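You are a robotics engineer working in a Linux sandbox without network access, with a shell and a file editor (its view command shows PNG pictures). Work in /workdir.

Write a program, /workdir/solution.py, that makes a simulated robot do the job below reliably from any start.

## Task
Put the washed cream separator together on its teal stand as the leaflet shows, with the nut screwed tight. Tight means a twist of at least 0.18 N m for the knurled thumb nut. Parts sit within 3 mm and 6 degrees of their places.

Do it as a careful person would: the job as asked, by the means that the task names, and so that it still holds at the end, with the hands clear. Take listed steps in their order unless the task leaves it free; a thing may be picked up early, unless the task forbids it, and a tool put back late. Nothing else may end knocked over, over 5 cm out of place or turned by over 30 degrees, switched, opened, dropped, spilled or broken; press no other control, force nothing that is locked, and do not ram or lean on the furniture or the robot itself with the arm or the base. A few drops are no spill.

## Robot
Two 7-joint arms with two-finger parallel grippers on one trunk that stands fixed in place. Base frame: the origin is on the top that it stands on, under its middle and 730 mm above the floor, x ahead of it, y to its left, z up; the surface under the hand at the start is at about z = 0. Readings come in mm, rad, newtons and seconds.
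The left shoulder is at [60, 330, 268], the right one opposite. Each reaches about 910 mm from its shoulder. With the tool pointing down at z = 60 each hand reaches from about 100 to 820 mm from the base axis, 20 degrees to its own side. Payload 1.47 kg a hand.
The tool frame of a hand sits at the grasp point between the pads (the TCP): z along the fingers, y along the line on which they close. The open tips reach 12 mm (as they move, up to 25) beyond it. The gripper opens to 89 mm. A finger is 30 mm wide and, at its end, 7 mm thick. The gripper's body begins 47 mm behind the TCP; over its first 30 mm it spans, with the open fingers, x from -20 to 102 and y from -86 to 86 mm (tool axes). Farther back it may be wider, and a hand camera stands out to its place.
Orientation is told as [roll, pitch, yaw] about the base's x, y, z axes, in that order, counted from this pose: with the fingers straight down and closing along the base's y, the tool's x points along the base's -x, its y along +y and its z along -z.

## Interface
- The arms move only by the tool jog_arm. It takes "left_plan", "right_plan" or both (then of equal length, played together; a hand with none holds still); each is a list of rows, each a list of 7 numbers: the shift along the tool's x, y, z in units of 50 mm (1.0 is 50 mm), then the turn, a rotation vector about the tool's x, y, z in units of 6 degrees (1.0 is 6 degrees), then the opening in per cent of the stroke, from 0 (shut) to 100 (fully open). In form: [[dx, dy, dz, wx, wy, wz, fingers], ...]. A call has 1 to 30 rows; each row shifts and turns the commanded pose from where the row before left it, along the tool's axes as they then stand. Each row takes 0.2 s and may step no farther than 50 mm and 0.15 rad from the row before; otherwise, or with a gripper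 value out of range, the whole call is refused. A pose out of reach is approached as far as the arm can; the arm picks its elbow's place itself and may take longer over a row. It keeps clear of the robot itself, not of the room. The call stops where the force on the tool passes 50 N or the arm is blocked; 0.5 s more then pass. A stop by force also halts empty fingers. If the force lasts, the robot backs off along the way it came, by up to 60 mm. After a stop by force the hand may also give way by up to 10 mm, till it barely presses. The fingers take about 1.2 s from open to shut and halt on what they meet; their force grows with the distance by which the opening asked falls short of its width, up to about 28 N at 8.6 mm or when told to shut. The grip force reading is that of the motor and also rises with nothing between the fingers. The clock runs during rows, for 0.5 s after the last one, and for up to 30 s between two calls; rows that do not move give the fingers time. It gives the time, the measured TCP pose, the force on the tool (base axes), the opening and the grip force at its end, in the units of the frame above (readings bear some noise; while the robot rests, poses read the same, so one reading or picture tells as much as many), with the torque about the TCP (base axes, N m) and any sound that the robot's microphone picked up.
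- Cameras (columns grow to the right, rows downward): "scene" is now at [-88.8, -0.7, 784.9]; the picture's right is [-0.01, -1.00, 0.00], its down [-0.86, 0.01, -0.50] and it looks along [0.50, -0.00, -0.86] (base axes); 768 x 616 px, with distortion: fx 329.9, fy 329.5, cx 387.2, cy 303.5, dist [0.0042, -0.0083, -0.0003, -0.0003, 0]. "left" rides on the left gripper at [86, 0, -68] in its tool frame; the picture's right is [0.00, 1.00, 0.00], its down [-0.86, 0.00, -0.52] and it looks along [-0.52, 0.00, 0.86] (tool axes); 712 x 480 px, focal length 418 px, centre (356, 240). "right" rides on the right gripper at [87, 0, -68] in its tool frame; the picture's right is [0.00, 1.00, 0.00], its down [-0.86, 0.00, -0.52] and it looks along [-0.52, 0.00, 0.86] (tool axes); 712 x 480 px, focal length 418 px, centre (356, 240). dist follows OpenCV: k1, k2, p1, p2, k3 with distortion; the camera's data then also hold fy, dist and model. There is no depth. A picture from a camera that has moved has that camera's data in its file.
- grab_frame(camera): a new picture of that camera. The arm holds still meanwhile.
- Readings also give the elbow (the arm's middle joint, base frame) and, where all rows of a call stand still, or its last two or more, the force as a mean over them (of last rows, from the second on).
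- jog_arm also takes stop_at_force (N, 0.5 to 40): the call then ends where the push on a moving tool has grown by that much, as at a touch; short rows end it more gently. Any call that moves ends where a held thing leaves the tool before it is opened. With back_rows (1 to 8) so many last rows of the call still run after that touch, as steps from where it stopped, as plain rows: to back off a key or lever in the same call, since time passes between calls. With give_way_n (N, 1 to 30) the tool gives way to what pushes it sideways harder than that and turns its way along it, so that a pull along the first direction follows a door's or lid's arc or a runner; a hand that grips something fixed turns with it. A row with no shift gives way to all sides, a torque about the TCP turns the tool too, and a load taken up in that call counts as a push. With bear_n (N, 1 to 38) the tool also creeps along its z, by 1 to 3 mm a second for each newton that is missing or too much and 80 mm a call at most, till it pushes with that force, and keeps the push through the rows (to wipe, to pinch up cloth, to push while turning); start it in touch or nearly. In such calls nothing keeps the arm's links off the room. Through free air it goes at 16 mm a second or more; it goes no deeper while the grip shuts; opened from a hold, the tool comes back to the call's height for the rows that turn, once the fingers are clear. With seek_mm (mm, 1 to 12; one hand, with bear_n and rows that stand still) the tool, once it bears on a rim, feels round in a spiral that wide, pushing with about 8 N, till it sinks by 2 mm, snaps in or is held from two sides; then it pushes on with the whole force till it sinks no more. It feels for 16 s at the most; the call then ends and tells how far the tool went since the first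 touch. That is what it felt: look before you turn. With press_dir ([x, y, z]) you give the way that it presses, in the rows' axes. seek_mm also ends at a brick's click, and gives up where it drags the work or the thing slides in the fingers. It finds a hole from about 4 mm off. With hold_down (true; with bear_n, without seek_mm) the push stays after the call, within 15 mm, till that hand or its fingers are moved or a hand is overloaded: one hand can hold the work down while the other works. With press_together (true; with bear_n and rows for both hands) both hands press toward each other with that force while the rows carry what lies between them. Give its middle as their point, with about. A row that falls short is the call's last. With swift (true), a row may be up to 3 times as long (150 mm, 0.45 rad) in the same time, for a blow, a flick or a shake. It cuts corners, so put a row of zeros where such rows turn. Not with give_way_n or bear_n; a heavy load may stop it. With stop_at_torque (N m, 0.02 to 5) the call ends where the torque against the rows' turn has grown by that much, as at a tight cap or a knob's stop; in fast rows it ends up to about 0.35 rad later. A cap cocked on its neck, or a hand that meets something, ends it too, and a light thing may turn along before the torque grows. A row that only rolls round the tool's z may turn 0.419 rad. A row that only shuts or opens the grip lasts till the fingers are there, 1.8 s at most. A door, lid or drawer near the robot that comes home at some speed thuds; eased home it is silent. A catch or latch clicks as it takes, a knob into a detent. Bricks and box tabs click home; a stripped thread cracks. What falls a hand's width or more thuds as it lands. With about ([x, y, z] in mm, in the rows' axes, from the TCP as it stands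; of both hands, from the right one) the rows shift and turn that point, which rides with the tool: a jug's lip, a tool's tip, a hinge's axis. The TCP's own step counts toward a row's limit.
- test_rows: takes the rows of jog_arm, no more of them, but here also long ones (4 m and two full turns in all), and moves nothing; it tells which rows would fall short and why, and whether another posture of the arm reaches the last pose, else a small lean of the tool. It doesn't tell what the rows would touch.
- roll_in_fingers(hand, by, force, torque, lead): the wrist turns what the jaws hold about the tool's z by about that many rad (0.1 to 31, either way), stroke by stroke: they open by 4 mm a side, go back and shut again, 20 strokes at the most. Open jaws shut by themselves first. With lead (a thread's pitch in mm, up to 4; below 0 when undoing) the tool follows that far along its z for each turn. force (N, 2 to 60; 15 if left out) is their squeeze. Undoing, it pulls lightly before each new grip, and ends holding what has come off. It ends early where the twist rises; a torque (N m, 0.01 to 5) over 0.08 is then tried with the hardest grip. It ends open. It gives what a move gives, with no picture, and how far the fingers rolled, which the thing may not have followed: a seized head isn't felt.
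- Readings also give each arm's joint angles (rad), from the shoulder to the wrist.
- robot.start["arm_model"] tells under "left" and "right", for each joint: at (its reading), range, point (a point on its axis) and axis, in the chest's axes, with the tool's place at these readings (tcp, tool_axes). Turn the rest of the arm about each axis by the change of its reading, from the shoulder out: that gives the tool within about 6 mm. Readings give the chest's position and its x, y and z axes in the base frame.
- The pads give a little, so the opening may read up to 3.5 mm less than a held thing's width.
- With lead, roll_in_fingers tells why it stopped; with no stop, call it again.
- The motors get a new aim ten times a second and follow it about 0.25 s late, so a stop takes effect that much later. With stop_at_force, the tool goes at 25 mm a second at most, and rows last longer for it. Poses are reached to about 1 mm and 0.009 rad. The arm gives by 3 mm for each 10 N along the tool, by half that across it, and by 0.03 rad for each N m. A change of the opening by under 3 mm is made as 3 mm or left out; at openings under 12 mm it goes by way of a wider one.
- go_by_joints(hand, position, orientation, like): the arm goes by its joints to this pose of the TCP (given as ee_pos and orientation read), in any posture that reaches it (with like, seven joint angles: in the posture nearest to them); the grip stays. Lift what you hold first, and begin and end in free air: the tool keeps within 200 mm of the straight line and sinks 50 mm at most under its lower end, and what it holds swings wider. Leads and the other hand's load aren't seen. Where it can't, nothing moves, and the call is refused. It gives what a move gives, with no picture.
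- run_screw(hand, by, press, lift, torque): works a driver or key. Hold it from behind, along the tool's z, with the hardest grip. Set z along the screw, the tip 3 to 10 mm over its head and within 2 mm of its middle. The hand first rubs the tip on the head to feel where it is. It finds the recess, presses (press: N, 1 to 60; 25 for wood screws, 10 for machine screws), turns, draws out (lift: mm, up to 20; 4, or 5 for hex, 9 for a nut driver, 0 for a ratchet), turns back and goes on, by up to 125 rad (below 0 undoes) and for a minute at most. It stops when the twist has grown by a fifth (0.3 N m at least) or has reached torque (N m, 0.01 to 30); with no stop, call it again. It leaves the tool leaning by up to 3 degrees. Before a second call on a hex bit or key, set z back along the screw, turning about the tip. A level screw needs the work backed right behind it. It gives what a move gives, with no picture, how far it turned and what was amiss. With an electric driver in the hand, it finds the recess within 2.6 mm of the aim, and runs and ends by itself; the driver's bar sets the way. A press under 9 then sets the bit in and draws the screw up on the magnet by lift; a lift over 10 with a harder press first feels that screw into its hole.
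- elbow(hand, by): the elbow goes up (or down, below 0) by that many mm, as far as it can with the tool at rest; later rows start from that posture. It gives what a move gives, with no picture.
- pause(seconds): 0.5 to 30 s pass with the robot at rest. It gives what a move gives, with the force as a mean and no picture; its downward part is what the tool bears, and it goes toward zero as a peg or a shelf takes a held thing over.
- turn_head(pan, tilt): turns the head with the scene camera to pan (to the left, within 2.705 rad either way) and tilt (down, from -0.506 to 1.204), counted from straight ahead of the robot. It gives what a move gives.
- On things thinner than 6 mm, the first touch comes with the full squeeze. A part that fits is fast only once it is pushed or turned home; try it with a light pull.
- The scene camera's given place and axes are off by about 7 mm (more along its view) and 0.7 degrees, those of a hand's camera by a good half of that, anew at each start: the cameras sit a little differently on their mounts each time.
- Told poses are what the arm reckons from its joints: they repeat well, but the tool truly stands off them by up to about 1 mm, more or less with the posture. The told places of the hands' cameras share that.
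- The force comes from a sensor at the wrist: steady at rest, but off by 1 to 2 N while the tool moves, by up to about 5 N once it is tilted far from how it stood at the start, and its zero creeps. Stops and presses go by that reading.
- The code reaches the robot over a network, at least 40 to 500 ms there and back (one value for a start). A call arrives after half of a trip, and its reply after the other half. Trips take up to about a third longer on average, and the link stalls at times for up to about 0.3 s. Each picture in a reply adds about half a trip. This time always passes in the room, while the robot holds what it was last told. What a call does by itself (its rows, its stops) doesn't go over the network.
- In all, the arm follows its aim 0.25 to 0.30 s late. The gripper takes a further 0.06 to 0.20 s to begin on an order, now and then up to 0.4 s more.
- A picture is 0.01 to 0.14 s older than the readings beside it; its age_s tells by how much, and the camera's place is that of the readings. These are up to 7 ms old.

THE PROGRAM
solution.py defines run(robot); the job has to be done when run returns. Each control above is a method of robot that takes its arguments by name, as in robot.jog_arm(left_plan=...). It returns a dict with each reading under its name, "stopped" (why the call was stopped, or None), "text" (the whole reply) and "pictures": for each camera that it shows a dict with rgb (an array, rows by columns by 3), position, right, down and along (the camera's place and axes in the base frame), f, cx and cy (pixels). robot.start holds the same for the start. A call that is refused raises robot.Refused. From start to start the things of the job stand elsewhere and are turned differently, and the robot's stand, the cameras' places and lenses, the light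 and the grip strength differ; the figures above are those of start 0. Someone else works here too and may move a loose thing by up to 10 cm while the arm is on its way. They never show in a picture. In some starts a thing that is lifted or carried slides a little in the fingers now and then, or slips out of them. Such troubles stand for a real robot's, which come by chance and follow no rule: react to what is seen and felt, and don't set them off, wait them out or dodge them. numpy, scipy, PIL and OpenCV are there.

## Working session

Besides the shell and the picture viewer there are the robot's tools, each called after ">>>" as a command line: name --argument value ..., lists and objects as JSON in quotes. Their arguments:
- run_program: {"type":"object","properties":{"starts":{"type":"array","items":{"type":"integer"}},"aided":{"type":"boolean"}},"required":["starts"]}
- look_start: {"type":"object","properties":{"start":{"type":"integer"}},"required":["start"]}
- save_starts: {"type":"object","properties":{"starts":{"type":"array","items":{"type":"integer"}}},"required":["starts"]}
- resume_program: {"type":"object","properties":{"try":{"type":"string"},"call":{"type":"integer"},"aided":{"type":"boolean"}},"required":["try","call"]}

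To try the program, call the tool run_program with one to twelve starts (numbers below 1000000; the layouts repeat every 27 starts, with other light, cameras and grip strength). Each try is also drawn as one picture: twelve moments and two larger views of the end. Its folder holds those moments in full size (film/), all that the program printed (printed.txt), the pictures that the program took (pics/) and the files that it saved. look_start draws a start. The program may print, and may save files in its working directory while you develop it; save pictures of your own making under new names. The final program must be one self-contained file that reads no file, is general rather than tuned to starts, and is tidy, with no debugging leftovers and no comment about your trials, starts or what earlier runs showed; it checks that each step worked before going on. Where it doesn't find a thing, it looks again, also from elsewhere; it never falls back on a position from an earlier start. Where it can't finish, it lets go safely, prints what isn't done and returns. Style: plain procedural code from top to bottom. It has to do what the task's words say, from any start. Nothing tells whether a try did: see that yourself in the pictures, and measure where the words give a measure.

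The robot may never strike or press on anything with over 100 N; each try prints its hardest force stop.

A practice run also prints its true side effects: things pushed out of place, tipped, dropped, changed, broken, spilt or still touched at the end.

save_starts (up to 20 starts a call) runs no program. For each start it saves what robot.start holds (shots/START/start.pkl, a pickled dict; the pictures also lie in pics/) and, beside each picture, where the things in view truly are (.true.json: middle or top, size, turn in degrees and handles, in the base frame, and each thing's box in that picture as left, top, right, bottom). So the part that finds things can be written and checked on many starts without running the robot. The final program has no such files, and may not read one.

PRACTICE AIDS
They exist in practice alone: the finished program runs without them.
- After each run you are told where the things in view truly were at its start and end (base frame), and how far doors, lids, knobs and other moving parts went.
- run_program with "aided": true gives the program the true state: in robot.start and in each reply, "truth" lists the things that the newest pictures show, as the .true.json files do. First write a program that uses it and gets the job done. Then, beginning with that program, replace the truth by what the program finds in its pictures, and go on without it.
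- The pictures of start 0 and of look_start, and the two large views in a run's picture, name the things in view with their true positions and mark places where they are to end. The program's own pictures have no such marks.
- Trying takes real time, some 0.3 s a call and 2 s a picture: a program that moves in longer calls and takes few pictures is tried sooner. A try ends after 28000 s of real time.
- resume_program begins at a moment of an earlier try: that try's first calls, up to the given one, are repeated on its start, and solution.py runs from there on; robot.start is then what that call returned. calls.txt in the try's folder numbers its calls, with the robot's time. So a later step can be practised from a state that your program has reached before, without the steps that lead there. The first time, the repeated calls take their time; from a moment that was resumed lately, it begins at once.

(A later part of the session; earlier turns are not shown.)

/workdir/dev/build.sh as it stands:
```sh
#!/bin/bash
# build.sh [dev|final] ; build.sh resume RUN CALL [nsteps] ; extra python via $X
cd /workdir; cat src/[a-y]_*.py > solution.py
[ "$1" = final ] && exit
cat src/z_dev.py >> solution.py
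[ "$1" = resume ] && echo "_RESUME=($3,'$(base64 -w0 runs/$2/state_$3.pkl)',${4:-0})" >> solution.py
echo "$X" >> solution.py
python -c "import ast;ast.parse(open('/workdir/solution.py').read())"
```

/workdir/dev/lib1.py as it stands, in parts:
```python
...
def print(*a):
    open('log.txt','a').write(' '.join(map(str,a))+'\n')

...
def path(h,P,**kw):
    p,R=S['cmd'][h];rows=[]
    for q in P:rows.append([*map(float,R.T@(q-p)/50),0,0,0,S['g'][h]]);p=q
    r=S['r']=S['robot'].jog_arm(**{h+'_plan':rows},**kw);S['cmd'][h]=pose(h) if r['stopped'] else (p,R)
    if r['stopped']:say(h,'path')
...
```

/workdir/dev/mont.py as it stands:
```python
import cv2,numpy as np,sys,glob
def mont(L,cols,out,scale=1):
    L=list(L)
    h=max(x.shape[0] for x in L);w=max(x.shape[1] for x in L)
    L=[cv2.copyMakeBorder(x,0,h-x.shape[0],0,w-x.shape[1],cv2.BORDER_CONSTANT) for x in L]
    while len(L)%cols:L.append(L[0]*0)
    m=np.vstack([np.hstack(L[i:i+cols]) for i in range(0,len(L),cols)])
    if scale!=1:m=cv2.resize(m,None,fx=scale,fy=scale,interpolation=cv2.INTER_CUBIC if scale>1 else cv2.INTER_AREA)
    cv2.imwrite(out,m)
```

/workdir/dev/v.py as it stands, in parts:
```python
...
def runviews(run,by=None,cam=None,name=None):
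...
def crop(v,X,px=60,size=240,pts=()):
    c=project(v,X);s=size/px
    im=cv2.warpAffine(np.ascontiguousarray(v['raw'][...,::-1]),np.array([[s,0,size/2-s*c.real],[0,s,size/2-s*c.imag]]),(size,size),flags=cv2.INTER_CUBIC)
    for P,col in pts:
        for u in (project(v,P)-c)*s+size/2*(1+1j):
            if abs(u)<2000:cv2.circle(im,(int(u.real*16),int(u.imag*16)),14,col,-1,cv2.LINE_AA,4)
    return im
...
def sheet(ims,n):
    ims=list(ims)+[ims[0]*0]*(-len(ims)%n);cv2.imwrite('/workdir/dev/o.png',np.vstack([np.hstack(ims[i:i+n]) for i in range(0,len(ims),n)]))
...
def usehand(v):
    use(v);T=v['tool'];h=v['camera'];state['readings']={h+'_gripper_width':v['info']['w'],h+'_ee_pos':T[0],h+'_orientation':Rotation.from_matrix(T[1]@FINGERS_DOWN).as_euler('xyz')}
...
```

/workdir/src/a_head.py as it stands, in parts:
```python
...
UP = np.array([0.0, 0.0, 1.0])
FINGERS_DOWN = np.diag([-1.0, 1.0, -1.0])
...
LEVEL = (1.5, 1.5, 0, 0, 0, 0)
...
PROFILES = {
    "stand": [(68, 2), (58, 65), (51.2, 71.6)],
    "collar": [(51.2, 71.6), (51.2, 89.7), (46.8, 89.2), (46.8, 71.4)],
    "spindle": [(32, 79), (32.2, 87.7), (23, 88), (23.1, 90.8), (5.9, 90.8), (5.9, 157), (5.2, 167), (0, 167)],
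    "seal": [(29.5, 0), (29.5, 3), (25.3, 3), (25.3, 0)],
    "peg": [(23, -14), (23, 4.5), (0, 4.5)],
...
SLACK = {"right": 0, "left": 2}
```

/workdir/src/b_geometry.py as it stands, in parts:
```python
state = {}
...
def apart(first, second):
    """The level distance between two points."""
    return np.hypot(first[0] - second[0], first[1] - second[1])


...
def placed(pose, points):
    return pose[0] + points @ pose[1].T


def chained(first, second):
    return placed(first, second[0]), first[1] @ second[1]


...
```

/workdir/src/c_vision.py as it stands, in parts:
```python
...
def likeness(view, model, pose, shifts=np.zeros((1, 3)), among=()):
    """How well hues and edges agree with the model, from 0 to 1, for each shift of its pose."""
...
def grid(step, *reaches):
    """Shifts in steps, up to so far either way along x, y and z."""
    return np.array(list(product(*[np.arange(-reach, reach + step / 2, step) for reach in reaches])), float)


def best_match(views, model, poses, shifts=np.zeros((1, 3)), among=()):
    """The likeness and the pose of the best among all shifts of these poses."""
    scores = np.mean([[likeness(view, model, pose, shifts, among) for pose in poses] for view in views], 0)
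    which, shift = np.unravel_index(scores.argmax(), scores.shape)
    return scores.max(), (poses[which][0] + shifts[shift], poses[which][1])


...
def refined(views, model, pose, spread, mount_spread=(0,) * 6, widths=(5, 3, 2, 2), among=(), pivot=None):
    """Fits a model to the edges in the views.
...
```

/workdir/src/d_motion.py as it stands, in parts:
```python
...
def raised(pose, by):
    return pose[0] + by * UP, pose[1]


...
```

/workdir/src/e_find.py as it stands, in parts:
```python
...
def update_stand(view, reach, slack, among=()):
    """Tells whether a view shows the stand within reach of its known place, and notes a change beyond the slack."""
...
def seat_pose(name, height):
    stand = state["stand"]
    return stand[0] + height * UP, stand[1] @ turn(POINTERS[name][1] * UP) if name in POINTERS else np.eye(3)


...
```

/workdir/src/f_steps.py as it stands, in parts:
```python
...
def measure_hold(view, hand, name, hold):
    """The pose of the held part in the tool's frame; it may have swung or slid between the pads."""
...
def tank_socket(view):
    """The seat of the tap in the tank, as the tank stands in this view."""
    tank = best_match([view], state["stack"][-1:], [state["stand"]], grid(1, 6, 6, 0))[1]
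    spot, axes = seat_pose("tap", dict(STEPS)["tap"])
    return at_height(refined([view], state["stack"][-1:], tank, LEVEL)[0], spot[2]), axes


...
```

```bash
cd /workdir
cat > dev/tapstat.py <<'EOF'
import sys,glob,re,numpy as np
for d in sorted(sum([glob.glob(f'/workdir/runs/{x}*') for x in sys.argv[1].split(',')],[])):
    L=open(d+'/log.txt').read().split('\n');i0=[i for i,l in enumerate(L) if l.startswith('#') and ' tap ' in l]
    if not i0 and len(L)<100:continue
    L=L[i0[0] if i0 else 0:];print(d[-11:]);M=[]
    for l in L:
        m=re.match(r'([mt!]) \d+ \w+ <(\S+) (\S+) (\S+) t(\S+) y(\S+)> w (\S+) (\S+) F \[(\S+), (\S+), (\S+)\]',l)
        if m:M.append([m[1]]+[float(x) for x in m.groups()[1:]])
        if 'inspect' in l and M:
            k=max(i for i,r in enumerate(M) if r[7]>20);a=np.radians(M[k][5]);u=np.array([np.cos(a),np.sin(a)]);v=np.array([-u[1],u[0]])
            o=np.array(M[k][1:3]);F0=np.array(M[k+1][8:11]);s=''
            for r in M[k-4:k+2]:
                F=np.array(r[8:11])-F0;s+=f"|{(r[1:3]-o)@u:.1f},{(r[1:3]-o)@v:.1f},{r[3]-327:.1f}"+(f" F{F[:2]@u:.1f},{F[:2]@v:.1f},{F[2]:.1f}" if r is not M[k+1] else '')
            w=l.split();print(' ',w[6],s.replace('0.','.'));M=[]
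EOF
python dev/tapstat.py 041_start21,041_start24,041_start19,041_start22; python dev/tapstat.py 040 2>/dev/null | tail -7
```

```text
041_start19
  t1.6 |-3.6,.2,3.8 F.6,.1,.0|-7.8,.1,3.8 F.7,-.0,-.4|-3.9,.4,3.9 F-.1,.1,-.2|-4.0,.2,.9 F.1,.2,.6|.0,.0,.5 F-.1,.1,.2|.0,.0,.4
041_start21
  t6.0 |-3.7,-.3,3.7 F.2,-.1,.3|-7.9,-.5,3.5 F.4,.1,-.1|-4.4,-.3,3.8 F-.4,-.0,.2|-4.2,-.2,1.1 F.0,-.1,.8|.0,.0,1.0 F-.4,-.2,.4|.1,-.1,1.0
  t6.1 |-4.2,-.1,3.1 F-.1,.2,-.3|-7.9,-.0,2.7 F.9,-.1,-.6|-4.4,-.2,3.3 F.0,-.3,-.2|-4.7,-.1,.3 F-.1,-.0,.5|.0,.0,-.1 F-.4,.1,-.2|.0,.0,-.2
  t6.0 |-3.7,.2,4.6 F.5,-.3,-.1|-8.1,.3,4.1 F1.3,.2,.2|-4.9,-.2,4.2 F-.2,-.1,-.1|-4.7,.0,.9 F.1,.1,.4|.0,.0,.7 F.0,.0,.0|.0,.0,.6
  t5.9 |-4.5,.4,3.9 F.2,.1,-.2|-8.5,.4,4.1 F.6,-.3,-.4|-4.9,.4,3.9 F-.2,-.1,-.2|-4.6,.3,.6 F.1,-.3,.5|.0,.0,.4 F-.3,-.0,.8|.0,.0,.2
  t6.2 |-4.1,.5,4.8 F.1,.1,-.6|-8.6,.2,4.0 F.6,.0,.0|-4.5,.1,4.8 F-.0,.1,-.4|-4.1,-.1,.9 F-.2,.1,.4|.0,.0,.6 F-.6,-.2,-.3|.0,.0,.6
  t6.9 |-3.6,-.1,4.1 F-.1,-.1,-.1|-9.0,-.4,3.7 F1.0,.0,.1|-5.5,-.2,4.1 F-.1,.3,.1|-4.8,-.4,.6 F.1,.1,.7|.0,.0,.4 F-.1,-.1,.4|-.1,-.1,.3
  t1.7 |-4.7,-.3,3.8 F.1,.1,-.5|-8.3,-.1,3.4 F.6,.1,-.5|-5.0,-.1,3.6 F-.1,-.0,-.5|-4.9,.1,.5 F-.1,.1,.2|.0,.0,.2 F-.6,.1,.3|-.1,.1,.1
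041_start22
  t2.4 |-4.4,.2,3.5 F-.1,-.1,-.3|-8.6,.0,4.2 F.7,-.1,-.5|-4.8,.2,4.2 F-.4,-.1,-.4|-4.5,.2,.9 F-.2,.2,.2|.0,.0,.6 F-.4,-.0,-.4|.0,.0,.6
041_start24
  t6.1 |-3.7,-.1,3.8 F.1,-.1,.0|-8.3,-.3,4.3 F.4,.1,-.1|-4.3,-.2,4.2 F-.4,.0,-.3|-4.2,-.1,.8 F-.4,-.1,.2|.0,.0,.5 F.0,.1,.0|.1,.1,.4
  t6.5 |-3.4,-.2,3.8 F.1,.2,-.3|-7.6,-.2,3.6 F.8,-.1,.0|-3.7,-.3,3.6 F-.4,-.0,-.2|-3.5,-.1,.6 F.1,-.1,.5|.0,.0,.3 F-.1,.1,-.2|.0,.0,.2
  t6.6 |-4.0,.2,3.8 F-.0,.3,-.1|-8.3,.1,3.6 F.4,.1,-.2|-5.1,.1,3.1 F-.3,.3,-.2|-5.0,.3,.6 F-.1,.2,.4|.0,.0,.3 F-.4,-.1,-.2|.0,.0,.2
  t6.7 |-3.7,-1.0,3.7 F.2,-.1,-.2|-8.0,-.7,4.7 F1.3,.0,-.1|-4.0,-.7,3.9 F-.2,-.2,-.1|-4.0,-.4,1.1 F.0,-.1,.7|.0,.0,.6 F-.4,.5,-.1|.6,-.9,.6
  t3.5 |-3.0,-.2,3.6 F.1,.1,-.1|-7.7,-.2,3.6 F1.1,.1,.3|-3.5,-.4,3.6 F-.1,.1,-.3|-3.7,-.4,.7 F-.1,.1,.1|.0,.0,.3 F.1,-.1,.0|.1,-.1,.3
  t2.0 |-5.2,.2,4.0 F.1,-.5,.4|-8.8,-.2,3.3 F.4,-.1,.0|-4.5,-.3,3.7 F-.2,-.2,.0|-4.8,-.2,.7 F-.4,-.5,.6|.0,.0,.3 F-.4,-.1,-.2|-.1,.0,.1
  t3.0 |-2.8,-.9,3.6 F.4,-.1,-.1|-7.6,-.2,3.2 F.3,-.0,-.4|-4.0,-.6,3.6 F.0,.0,-.4|-3.9,-.6,.4 F.3,.3,.6|.0,.0,.5 F-.1,.0,-.2|.7,-.6,.1
  t2.9 |-6.6,-.7,3.7 F-.0,-.1,-.2|-8.2,-.0,3.1 F.2,-.4,.0|-4.7,.3,2.5 F.0,.0,-.1|-4.9,.2,.6 F.5,.1,.8|.0,.0,.4 F-.7,.0,.2|-.1,-.1,.4
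  t2.3 |-3.6,.3,3.7 F.1,-.1,.2|-8.1,.4,2.8 F.6,-.1,-.1|-4.3,.4,3.3 F-.0,-.3,.0|-4.5,.2,.7 F.3,-.4,.8|.0,.0,.5 F-.5,.4,1.2|.0,.0,.4
  t2.3 |-3.8,-.4,3.7 F.1,-.0,.1|-8.9,.1,3.1 F.3,-.0,.0|-5.4,.1,3.2 F-.4,-.1,.3|-4.8,.3,1.0 F.0,.1,.8|.0,.0,.4 F-.2,.2,-.3|-.1,-.1,.4
  t2.4 |-6.4,-.7,3.1 F.4,-.7,-.3|-8.7,.1,2.9 F.4,-.4,-.3|-5.2,.1,3.6 F-.1,-.2,-.1|-4.7,-.3,.5 F.2,-.4,.5|.0,.0,.4 F.1,-.1,1.6|.0,.0,.2
  t2.6 |-5.3,-.2,3.5 F-.1,.1,-.1|-8.8,-.0,3.6 F.4,-.0,-.4|-4.7,-.0,3.7 F-.2,.1,-.1|-5.2,.1,1.0 F-.1,.0,.6|.0,.0,.5 F-.1,.1,.4|.0,.0,.4
```

```bash
cd /workdir && for s in 21 23 24 25 53; do echo -n "$s: "; awk '/^# .* tap /{f=1} f' runs/041_start$s/log.txt | grep inspect | awk '{printf "(%s %s %s) ", $4,$5,$7}'; echo; done; ls runs/041_start21/pics | wc -l; rm -f dev/o.png; cat > dev/t.py <<'EOF'
exec(open('/workdir/dev/v.py').read())
ims=[]
V=runviews('041_start21',name=['tap'])
for v in V:
    usehand(v)
    if v['info']['by']=='bring_over':
        ims.append(crop(v,placed(v['tool'],np.array([14,0,106.])),70,360))
    if v['info']['by']=='inspect' and len(ims)<2 or v is V[-1]:
        s=tank_socket(v);ims.append(crop(v,placed(s,19*UP),70,360))
for v in runviews('041_start21',name=['tank'],by=['inspect']):
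    usehand(v);ims.append(crop(v,state['stand'][0]+228*UP,70,360))
sheet(ims,4)
EOF
python dev/t.py
```

```text
21: (<2.0 0.2 t6.0) (<-1.0 0.3 t6.1) (<-1.7 -0.6 t6.0) (<-0.3 0.4 t5.9) (<-1.0 0.2 t6.2) (<-1.3 0.2 t6.9) (<-1.0 0.8 t1.7) 
23: (<1.8 3.4 t6.5) (<-0.9 -0.5 t5.8) (<-0.2 -0.0 t5.4) (<-0.7 -0.1 t1.8) 
24: (<0.8 0.5 t6.1) (<-1.3 0.9 t6.5) (<-1.0 0.4 t6.6) (<-1.4 -0.5 t6.7) (<-1.5 -0.3 t3.5) 
25: (<1.9 0.6 t6.9) (<-0.8 0.6 t4.0) (<0.1 0.3 t2.3) (<0.2 -0.3 t5.2) (<-1.0 0.2 t2.9) 
53: (<2.0 0.4 t6.4) (<-1.0 0.1 t3.1) 
188
```

View /workdir/dev/o.png

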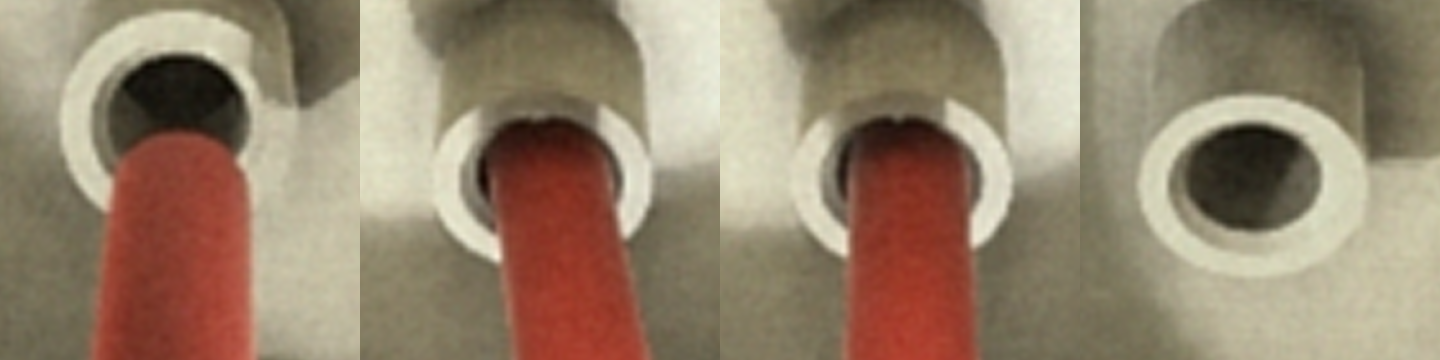

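```bash
cd /workdir && X='
def red(hand):
    v=look(hand);m=(v["hues"][:,330:385,0]>0.5).mean(1)>0.3
    return int(np.flatnonzero(m).max()) if m.any() else -1
def assemble():
    hand,name,height="left","tap",209
    install(hand,name,height);pose=inspect(hand,name,height)
    for k in range(7):
      for MODE in "UCNS":
        foot=seat_pose(name,height)
        seated = chained(foot, inverse(take_hold(hand, name, (pose[0]+(1-tilt_of(pose)/3.4)*foot[1][:,0],pose[1]))))
        P=lambda dx,dz,lean=0:nudged(seated,(dx,0,dz,0,lean,0),foot)
        lean=-1.5 if MODE=="N" else 0
        feel(hand,P(0,3),step=1,force=5)
        feel(hand,P(-3,2.5,lean),step=1);feel(hand,P(2.2,2.5,lean),step=1);dx=2.2
        if MODE=="C":dx=0.6;feel(hand,P(dx,2.5),step=1)
        feel(hand,P(dx,-6,lean),step=1,force=2)
        r=[red(hand)]
        if MODE=="S":
            command("jog_arm",left_plan=[[0]*6+[f] for f in np.linspace(4,15,12).tolist()]);state["fingers"][hand]=15
        else:set_fingers(hand,19)
        r.append(red(hand));command("pause",seconds=3);r.append(red(hand))
        let_go(hand,name);pose=inspect(hand,name,height)
        _log("x",MODE,r,round(tilt_of(pose),1),chained(inverse(foot),pose)[0][:2])
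' dev/build.sh resume 041_start21 459
```

```text
(no output)
```

>>> resume_program --try "041_start21" --call 459 --aided true

```text
start 21: the program ran to its end; ended at 1999 s after 562 calls; force stops 0; side effects: none; picture: runs/042_start21/film.png
truly, at the start (base frame, mm): separator stand middle [439.0, -72.0, 96.0], turned 134.0 degrees; rubber bowl seal middle [651.0, -76.0, 28.0], turned 134.0 degrees; milk distributor middle [712.0, -140.0, 35.0], turned 134.0 degrees; cone disc middle [772.0, -203.0, 36.0], turned 134.0 degrees; cone disc middle [833.0, -267.0, 36.0], turned 134.0 degrees; cone disc middle [575.0, -149.0, 36.0], turned 134.0 degrees; cone disc middle [636.0, -212.0, 36.0], turned 134.0 degrees; cone disc middle [697.0, -276.0, 36.0], turned 134.0 degrees; cone disc middle [499.0, -221.0, 36.0], turned 134.0 degrees; cone disc middle [560.0, -285.0, 36.0], turned 134.0 degrees; cone disc middle [621.0, -348.0, 36.0], turned 134.0 degrees; brass parting disc middle [682.0, -412.0, 44.0], turned 134.0 degrees; bowl hood middle [758.0, -339.0, 45.0], turned 134.0 degrees; skim milk pan middle [271.0, 23.0, 41.0], turned -46.0 degrees; cream pan middle [388.0, 118.0, 30.0], turned -26.0 degrees; float chamber middle [277.0, 314.0, 32.0], turned 134.0 degrees
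truly, at the end (base frame, mm): separator stand middle [438.0, -71.0, 96.0], turned 134.0 degrees; skim milk pan middle [468.0, -77.0, 125.0], turned -11.0 degrees; cream pan middle [426.0, -43.0, 166.0], turned 113.0 degrees; float chamber middle [438.0, -71.0, 198.0], turned 133.0 degrees; milk tank middle [438.0, -69.0, 253.0], turned 132.0 degrees; tank stopper middle [428.0, -59.0, 268.0], turned 134.0 degrees; separator board middle [471.0, -41.0, 24.0], turned 134.0 degrees; separator leaflet middle [395.0, -538.0, 133.0], turned 123.0 degrees
```

```bash
cd /workdir && d=$(ls -d runs/* | tail -1); echo $d; grep -E "^x" $d/log.txt | cut -d' ' -f3- | sort -s -k1,1; awk '$2>=30' runs/041_start45/log.txt | grep -v "^v" | cut -c1-100 | sed 's/ stand .*//' | awk '$2>=35 && $2<=44 || $2>=52'
```

```text
runs/042_start21
C [410 421 421] 6.20 [0.92, -0.01]
C [412 421 421] 6.10 [0.81, -0.76]
C [413 422 422] 6.10 [1.64, -0.08]
C [412 421 421] 5.80 [1.24, 0.04]
C [412 415 415] 2.10 [1.07, -0.5]
C [413 422 422] 6.00 [1.6, -0.21]
C [413 422 422] 6.20 [0.8, -0.53]
N [411 419 419] 7.10 [0.42, 0.11]
N [411 416 416] 2.90 [0.6, -0.03]
N [413 422 422] 6.30 [1.55, 0.51]
N [410 419 419] 6.30 [2.15, 0.65]
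N [412 416 416] 2.30 [0.52, -0.44]
N [411 419 419] 6.00 [0.85, -0.11]
N [411 420 420] 6.00 [0.6, -0.03]
S [409 419 419] 5.90 [1.15, 0.01]
S [412 411 411] 1.70 [1.17, -0.76]
S [412 415 415] 1.90 [1.6, 0.42]
S [410 411 411] 1.70 [1.39, -0.94]
S [410 410 410] 1.40 [1.3, 0.02]
S [412 413 413] 1.70 [1.03, -0.16]
S [409 410 410] 0.10 [0.77, -0.86]
U [411 411 411] 1.30 [0.82, 0.16]
U [414 415 415] 1.70 [0.85, 0.71]
U [412 412 412] 1.40 [1.11, -0.32]
U [412 412 412] 1.50 [1.42, -0.53]
U [413 414 414] 1.60 [1.08, -0.32]
U [413 413 413] 1.70 [1.32, -0.07]
U [412 411 411] 1.50 [1.0, -0.8]
m 35 jog_ <672.4 -94.7 34.1 t0.2 y129.2> w 68.00 0.00 F [0.1, 0.1, 0.2]
m 36 jog_ <672.4 -94.7 34.1 t0.2 y129.2> w 62.70 0.10 F [0.5, -0.3, 0.1]
m 37 jog_ <672.4 -94.7 34.0 t0.2 y129.2> w 58.00 0.50 F [0.2, 0.1, 0.2]
m 38 jog_ <672.3 -94.7 34.0 t0.2 y129.2> w 63.20 0.20 F [0.2, 0.0, 0.2]
m 39 jog_ <672.3 -94.7 34.0 t0.2 y129.2> w 58.00 2.40 F [0.2, 0.0, 0.2]
m 40 jog_ <631.6 -44.1 34.9 t0.1 y129.2> w 57.10 1.00 F [0.6, 0.1, -0.1]
m 41 jog_ <631.4 -43.7 34.7 t0.1 y129.2> w 68.30 0.10 F [0.1, 0.0, 0.1]
m 42 jog_ <631.1 -43.8 109.6 t0.1 y129.2> w 68.30 0.10 F [0.1, 0.0, 0.2]
= 43 seal [631, -44, 14] z[12, 15] t0 y137
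* 43 unpeg_seal <631.4 -43.6 12.0 t0.0 y0.0>
m 44 jog_ <631.4 -44.3 109.5 t0.2 y129.2> w 20.10 0.10 F [0.1, 0.2, 0.2]
m 52 go_b <436.9 -70.4 248.6 t28.0 y-140.0> w 7.70 28.10 F [0.9, -0.3, -0.7]
m 53 jog_ <437.0 -70.7 228.4 t28.1 y-140.0> w 7.70 28.20 F [0.7, -0.2, -0.8]
= 54 seal [458, -96, 220] z[199, 240] t28 y-169
s 54 update_stand True <460.1 -99.3 12.0 t0.0 y0.0> 0.70
m 55 jog_ <436.7 -70.6 132.3 t28.0 y-140.0> w 7.70 28.20 F [0.9, -0.1, -0.7]
t 56 jog_ <436.5 -69.2 124.8 t28.0 y-140.0> w 7.70 27.70 F [0.6, 0.3, -0.1] stopped in row 8 (right 
m 57 jog_ <436.6 -69.8 126.2 t28.0 y-140.1> w 7.70 27.80 F [1.0, 0.0, -0.6]
m 58 jog_ <436.9 -69.9 126.5 t28.1 y-140.1> w 14.50 0.10 F [1.8, -1.5, 0.7]
m 59 jog_ <427.2 -59.5 152.7 t28.0 y-140.0> w 14.80 0.10 F [0.8, -0.6, -0.9]
m 60 jog_ <426.4 -59.3 223.6 t27.9 y-140.0> w 14.80 0.00 F [1.3, 0.0, -1.1]
m 61 go_b <498.3 -74.4 224.0 t0.1 y-146.3> w 14.80 0.00 F [0.1, 0.4, 0.0]
m 62 jog_ <498.1 -74.2 224.0 t0.0 y-146.3> w 88.70 0.00 F [0.1, 0.4, 0.1]
= 63 seal [461, -98, 103] z[100, 106] t2 y-170
s 63 update_stand True <460.0 -99.6 12.0 t0.0 y0.0> 0.60
* 63 inspect <3.4 2.9 5.0 t0.2 y0.0> 0.81
m 64 jog_ <498.1 -74.2 224.0 t0.0 y-146.3> w 88.70 0.00 F [0.1, 0.6, 0.0]
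m 65 jog_ <498.0 -74.2 248.7 t0.0 y-146.3> w 88.70 0.00 F [0.2, 0.3, -0.4]
! 65 put_back
m 66 go_b <440.2 329.9 379.8 t0.2 y-180.0> w 88.70 0.10 F [0.0, 0.1, -0.1]
m 67 jog_ <498.2 -74.6 379.2 t0.1 y-146.3> w 88.40 0.10 F [0.1, 0.4, -0.6]
m 68 go_b <439.5 -330.8 379.6 t0.0 y-179.9> w 88.70 0.10 F [0.1, 0.0, 0.3]
# 68 END left 19 clock 130.90 wall 275 cpu 31
```

```bash
cd /workdir
rm -f dev/o.png; cat > dev/t.py <<'EOF'
exec(open('/workdir/dev/v.py').read())
ims=[]
for r in '041_start45','041_start21':
  for v in runviews(r,name=['seal'],by=['put_seal_on','inspect']):
    usehand(v);s=state['stand'][0]
    if v['info']['by']=='inspect':ims.append(crop(v,s+90*UP,230,370))
    else:ims.append(crop(v,placed(v['tool'],np.array([0,22,24.])),300,370))
sheet(ims,4)
for r in sorted(glob.glob('/workdir/runs/041*')):
  for v in runviews(os.path.basename(r),name=['tap'],by=['bring_over']):
    usehand(v);out=[]
    hold=np.array([12,0,107.]),FINGERS_DOWN
    for tap,tip in ([(4.2, 0), (5.8, 20), (5.8, 81)],[(4.2, 0), (4.5, 4)]),([(5.4,0),(5.8,81)],[(5.3,0),(5.5,4)]):
        PROFILES.update(tap=tap,tip=tip);h=measure_hold(v,'left','tap',hold);out+=[h[0],round(likeness(v,[('tap',0)],chained(v['tool'],h))[0],2)]
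    print(r[-7:],*out)
EOF
python dev/t.py; for d in runs/036* runs/039* runs/041*; do awk '/^# .* distributor/{exit} /t2[78]\.[0-9] /&&/^t/{t=$6" w"$10} /w 1[45]\..*F/&&!f{f=$13$14$15} /^= .*seal/{s=$4$5$6" "$7$8" "$9" "$12$13} END{print FILENAME,t,f,s}' $d/log.txt | sed 's/runs.//;s/.log.txt//'; done
```

```text
start19 [ 14.6  -0.3 106.6] 0.68 [ 13.2  -0.4 106.8] 0.71
start21 [ 14.2  -0.  106.7] 0.7 [ 12.8   0.2 106.9] 0.7
start22 [ 15.   -0.4 106.5] 0.68 [ 13.7  -0.  106.8] 0.76
start23 [ 13.5  -0.3 106.8] 0.61 [ 12.   -0.3 107. ] 0.7
start24 [ 14.   -0.6 106.7] 0.72 [ 12.7  -0.6 106.9] 0.73
start25 [ 15.7  -0.3 106.4] 0.71 [ 14.5   0.2 106.6] 0.65
start53 [ 15.1  -0.1 106.5] 0.68 [ 13.9   0.3 106.7] 0.72
036_start10 124.7 w7.50 [0.1,0.1,3.4] [428,-51,102] z[100,103] t0 [428,-51,
036_start11 125.2 w8.90 [-0.4,0.1,-0.5] [456,-80,102] z[100,103] t0 [456,-80,
036_start12 124.7 w8.50 [0.6,-0.4,2.0] [452,-91,102] z[100,103] t0 [452,-91,
036_start13 125.0 w8.40 [0.0,-0.3,0.6] [426,-68,102] z[100,104] t1 [425,-69,
036_start3 124.9 w8.80 [-0.1,0.0,0.8] [454,-80,102] z[100,104] t1 [453,-80,
036_start4 125.2 w8.60 [0.6,-1.2,0.9] [432,-62,102] z[100,103] t0 [432,-62,
036_start5 125.1 w8.30 [1.5,-0.2,1.1] [431,-60,102] z[100,103] t0 [431,-61,
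036_start6 125.5 w8.40 [-0.1,0.1,0.2] [456,-94,102] z[100,103] t0 [456,-94,
036_start7 125.5 w8.50 [2.0,0.4,1.1] [425,-71,102] z[100,105] t1 [424,-72,
036_start8 125.1 w8.10 [2.5,-0.9,1.5] [419,-61,102] z[100,105] t1 [419,-61,
039_start14 125.0 w7.60 [0.2,-1.0,0.7] [459,-94,102] z[100,103] t0 [459,-94,
039_start16 123.8 w8.40 [1.1,-1.5,1.7] [457,-100,102] z[100,105] t1 [457,-101,
039_start17 125.4 w8.40 [1.8,0.4,2.6] [465,-94,102] z[100,103] t0 [464,-94,
039_start18 125.2 w8.30 [0.6,-0.8,0.8] [459,-99,102] z[100,104] t1 [460,-99,
041_start19 124.8 w7.80 [1.3,-1.4,1.7] [429,-72,102] z[100,103] t0 [429,-73,
041_start21 124.0 w8.30 [1.3,-0.7,1.5] [439,-72,102] z[100,105] t1 [439,-72,
041_start22 125.0 w7.70 [0.6,-1.2,0.9] [457,-88,102] z[100,103] t0 [457,-89,
041_start23 124.7 w8.40 [-0.4,-0.6,2.5] [447,-94,102] z[100,103] t0 [447,-95,
041_start24 124.9 w7.60 [1.1,-1.2,0.3] [444,-60,102] z[100,104] t1 [443,-59,
041_start25 124.6 w8.10 [0.0,-0.8,0.0] [425,-72,102] z[100,103] t0 [425,-73,
041_start45 124.8 w7.70 [1.8,-1.5,0.7] [461,-98,103] z[100,106] t2 [460,-99,
041_start53 124.3 w8.40 [1.1,-0.8,0.6] [434,-61,102] z[100,104] t1 [434,-62,
```

View /workdir/dev/o.png

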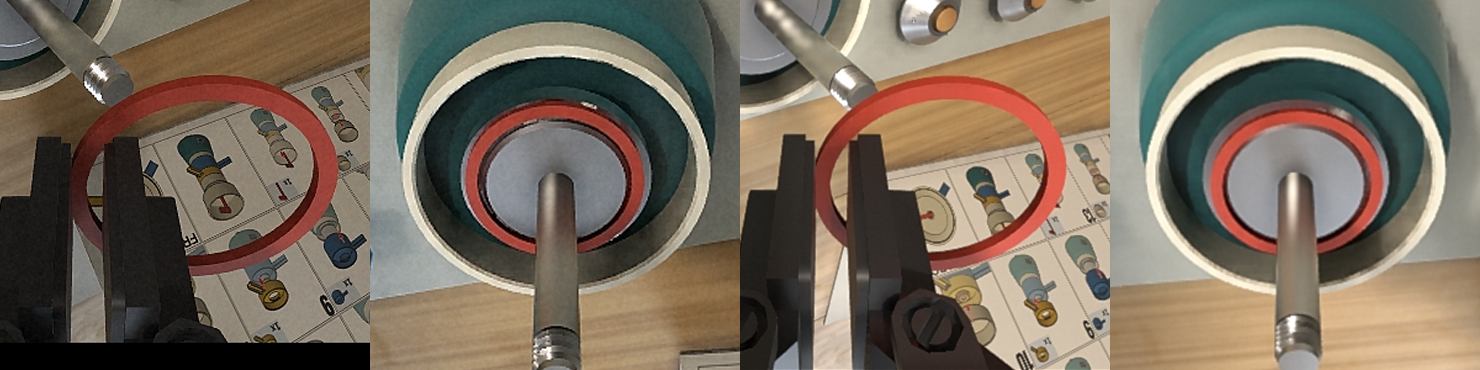

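```bash
cd /workdir && cat > dev/t.py <<'EOF'
exec(open('/workdir/dev/v.py').read())
import collections,multiprocessing as mp
def one(r):
  out=[]
  for v in runviews(os.path.basename(r),by=['inspect']):
    usehand(v);name,height=state['steps'][0]
    if name=='tap':continue
    body=[(name,0)];below=[(a,f-height) for a,f in state['stack']]
    update_stand(v, 5, SLACK[v['camera']], among=[(name, height)])
    seat = seat_pose(name, height)
    down = best_match([v], body, [seat], grid(1, 6, 6, 0), among=below)[1]
    caught = best_match([v], body, [raised(seat, 12)], grid(1, 5, 5, 10), among=below)[1]
    P=[refined([v], body, down, LEVEL, among=below),refined([v], body, caught, (1, 1, 1, 3, 3, 0), among=below)]
    out.append((name,*[likeness(v,body,p,among=below)[0] for p in P],P[1][0][2]-seat[0][2]))
    # the same test for the next part, which is not there
    name,height=state['steps'][1];state['stack']=state['stack']+[state['steps'][0]]
    if name!='tap':
        body=[(name,0)];below=[(a,f-height) for a,f in state['stack']];seat = seat_pose(name, height)
        p=refined([v], body,best_match([v], body, [seat], grid(1, 6, 6, 0), among=below)[1], LEVEL, among=below)
        out.append(('no '+name,likeness(v,body,p,among=below)[0],0,apart(p[0],seat[0])))
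  return out
S=collections.defaultdict(list)
for o in mp.Pool(4).map(one,sorted(glob.glob('/workdir/runs/041*'))):
    for n,*x in o:S[n].append(x)
for k,a in S.items():
    a=np.array(a);d=a[:,1]-a[:,0]
    print(k,f'level {a[:,0].min():.2f}..{a[:,0].max():.2f}',f'caught-level max {d.max():.2f} at z {a[d.argmax(),2]:.1f}' if k[:3]!='no ' else f'off {a[:,2].min():.1f}..{a[:,2].max():.1f}')
EOF
OMP_NUM_THREADS=1 python dev/t.py; for d in runs/041*; do awk '/^# .* nut/{f=1} /^# .* skim/{f=0} f&&/^[tm!] /&&/roll|bear_n|TOUCH/{s=s" "$6} END{print FILENAME,s}' $d/log.txt; done; grep roll runs/041_start19/log.txt | cut -c1-400
```

```text
seal level 0.60..0.91 caught-level max 0.09 at z 5.0
no distributor level 0.22..0.34 off 2.4..6.3
distributor level 0.62..0.77 caught-level max 0.05 at z 3.1
no disc level 0.58..0.84 off 0.3..3.1
disc level 0.57..0.87 caught-level max 0.04 at z 4.8
no parting disc level 0.00..0.00 off 8.6..9.5
parting disc level 0.65..0.78 caught-level max 0.01 at z 1.7
no hood level 0.08..0.13 off 0.4..5.7
hood level 0.71..0.77 caught-level max 0.05 at z 0.9
no nut level 0.00..0.01 off 8.2..9.5
nut level 0.46..0.77 caught-level max 0.04 at z 1.2
no skim pan level 0.00..0.00 off 7.8..8.6
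skim pan level 0.67..0.75 caught-level max 0.02 at z -0.3
no cream pan level 0.00..0.00 off 8.0..8.5
cream pan level 0.66..0.79 caught-level max 0.01 at z 0.0
no float chamber level 0.00..0.06 off 0.3..9.2
float chamber level 0.75..0.85 caught-level max 0.02 at z -0.4
no float level 0.00..0.00 off 7.4..8.6
float level 0.74..0.77 caught-level max -0.01 at z 1.6
no tank level 0.01..0.10 off 0.5..7.0
tank level 0.57..0.66 caught-level max 0.01 at z -0.1
runs/041_start19/log.txt  209.1 208.3 206.9 206.9 203.0 201.0 198.8
runs/041_start21/log.txt  205.6 204.8 204.2 204.2 201.2 199.3 197.2
runs/041_start22/log.txt  205.1 204.4 203.5 203.5 199.8 196.2 193.5
runs/041_start23/log.txt  205.3 204.5 203.9 203.9 199.6 195.7 193.8
runs/041_start24/log.txt  206.4 205.0 204.3 204.3 200.9 197.0 195.0
runs/041_start25/log.txt  206.3 205.5 204.5 204.5 201.0 197.3 195.2
runs/041_start45/log.txt 
runs/041_start53/log.txt  206.8 206.1 205.2 205.2 201.7 198.3 196.2
t 303 roll <428.0 -72.3 203.0 t0.9 y86.7> w 44.00 0.00 F [0.0, -0.2, 0.4] fingers rolled: 12.008 strokes: 5
t 304 roll <427.6 -72.4 201.0 t1.0 y119.3> w 44.00 0.00 F [0.1, -0.1, 0.2] fingers rolled: 12.008 strokes: 5
t 305 roll <427.6 -72.7 198.8 t0.8 y-141.6> w 42.80 0.10 F [0.4, 0.0, 0.3] fingers rolled: 7.383 strokes: 5 stopped: the twist at the wrist rose to the torque asked for
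```

```bash
cd /workdir && for s in 21 22; do awk '/^# .* hood/{f=1;n=$2} f&&$2<n+19' runs/041_start$s/log.txt | sed 's/ stand .*//' | grep -E "^[=*t!]| w [0-3]" | uniq -f2 | cut -c1-130; done; awk '$2>=334&&$2<=352' runs/041_start23/log.txt | sed 's/ stand .*//' | grep -E "^[=*t!]" | uniq -f2| cut -c1-130;  awk '$2>=420&&$2<=445' runs/041_start19/log.txt | sed 's/ stand .*//' | grep -E "^[*t!v]" | uniq -f2| cut -c1-130; grep -h "left the tool" runs/03[4-9]*/log.txt runs/041*/log.txt | cut -c1-150
```

```text
= 266 hood [758, -339, 45] z[12, 77] t0 y134
* 266 close_look <757.3 -338.8 12.0 t0.0 y0.0>
m 270 jog_ <755.1 -338.8 87.2 t8.5 y180.0> w 0.00 22.30 F [0.3, 0.3, -0.1]
! 272 put_back
= 276 hood [775, -280, 45] z[12, 77] t0 y134
= 271 hood [777, -355, 45] z[12, 77] t0 y134
* 271 close_look <777.3 -354.1 12.0 t0.0 y0.0>
m 275 jog_ <773.6 -353.9 88.0 t13.0 y-179.9> w 0.00 22.30 F [0.0, -0.1, 0.4]
! 277 put_back
= 281 hood [796, -284, 45] z[12, 77] t0 y135
= 335 pan [279, 0, 41] z[12, 70] t0 y-46
* 340 close_look <257.1 20.4 12.0 t0.0 y-45.5>
t 343 jog_ <211.2 8.6 95.5 t0.3 y104.6> w 16.00 0.00 F [-1.2, 1.3, 2.5] stopped in row 16 (left hand): TOUCH
! 346 put_back
= 350 pan [292, -29, 41] z[12, 70] t0 y-46
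* 420 inspect <-0.8 -0.3 0.0 t0.0 y0.0> 0.74
v 423 identify tank:0.66@141,169,12
* 423 close_look <140.6 169.0 12.0 t0.0 y0.0>
* 427 take_hold <0.2 -67.2 91.6 t3.1 y150.0>
! 430 go_b <225.0 -30.0 379.8 t3.8 y148.9> w 0.00 20.90 F [2.0, -0.3, -4.1] heard: thud stopped (left hand): the held thing left t
! 433 put_back
v 440 identify tank:0.63@227,56,12 tap:0.58@356,244,12
v 443 identify tank:0.65@227,56,12
* 443 close_look <227.0 56.3 12.0 t0.0 y0.0>
! 277 jog_ <592.6 -4.2 71.0 t0.1 y-150.1> w 0.00 7.70 F [0.2, -0.1, -0.2] stopped in row 6 (right hand): the held thing left the tool
! 349 jog_ <312.0 107.0 91.6 t0.2 y138.0> w 0.00 19.50 F [-0.1, 0.1, 0.1] stopped in row 6 (left hand): the held thing left the tool
! 355 jog_ <226.0 1.9 179.4 t0.2 y106.0> w 0.00 22.30 F [-0.9, 0.4, 0.6] stopped in row 2 (left hand): the held thing left the tool
! 353 jog_ <591.5 -5.2 71.2 t0.2 y-150.0> w 0.00 8.30 F [0.0, -0.1, -0.9] stopped in row 6 (right hand): the held thing left the tool
! 430 go_b <225.0 -30.0 379.8 t3.8 y148.9> w 0.00 20.90 F [2.0, -0.3, -4.1] heard: thud stopped (left hand): the held thing left the tool
```

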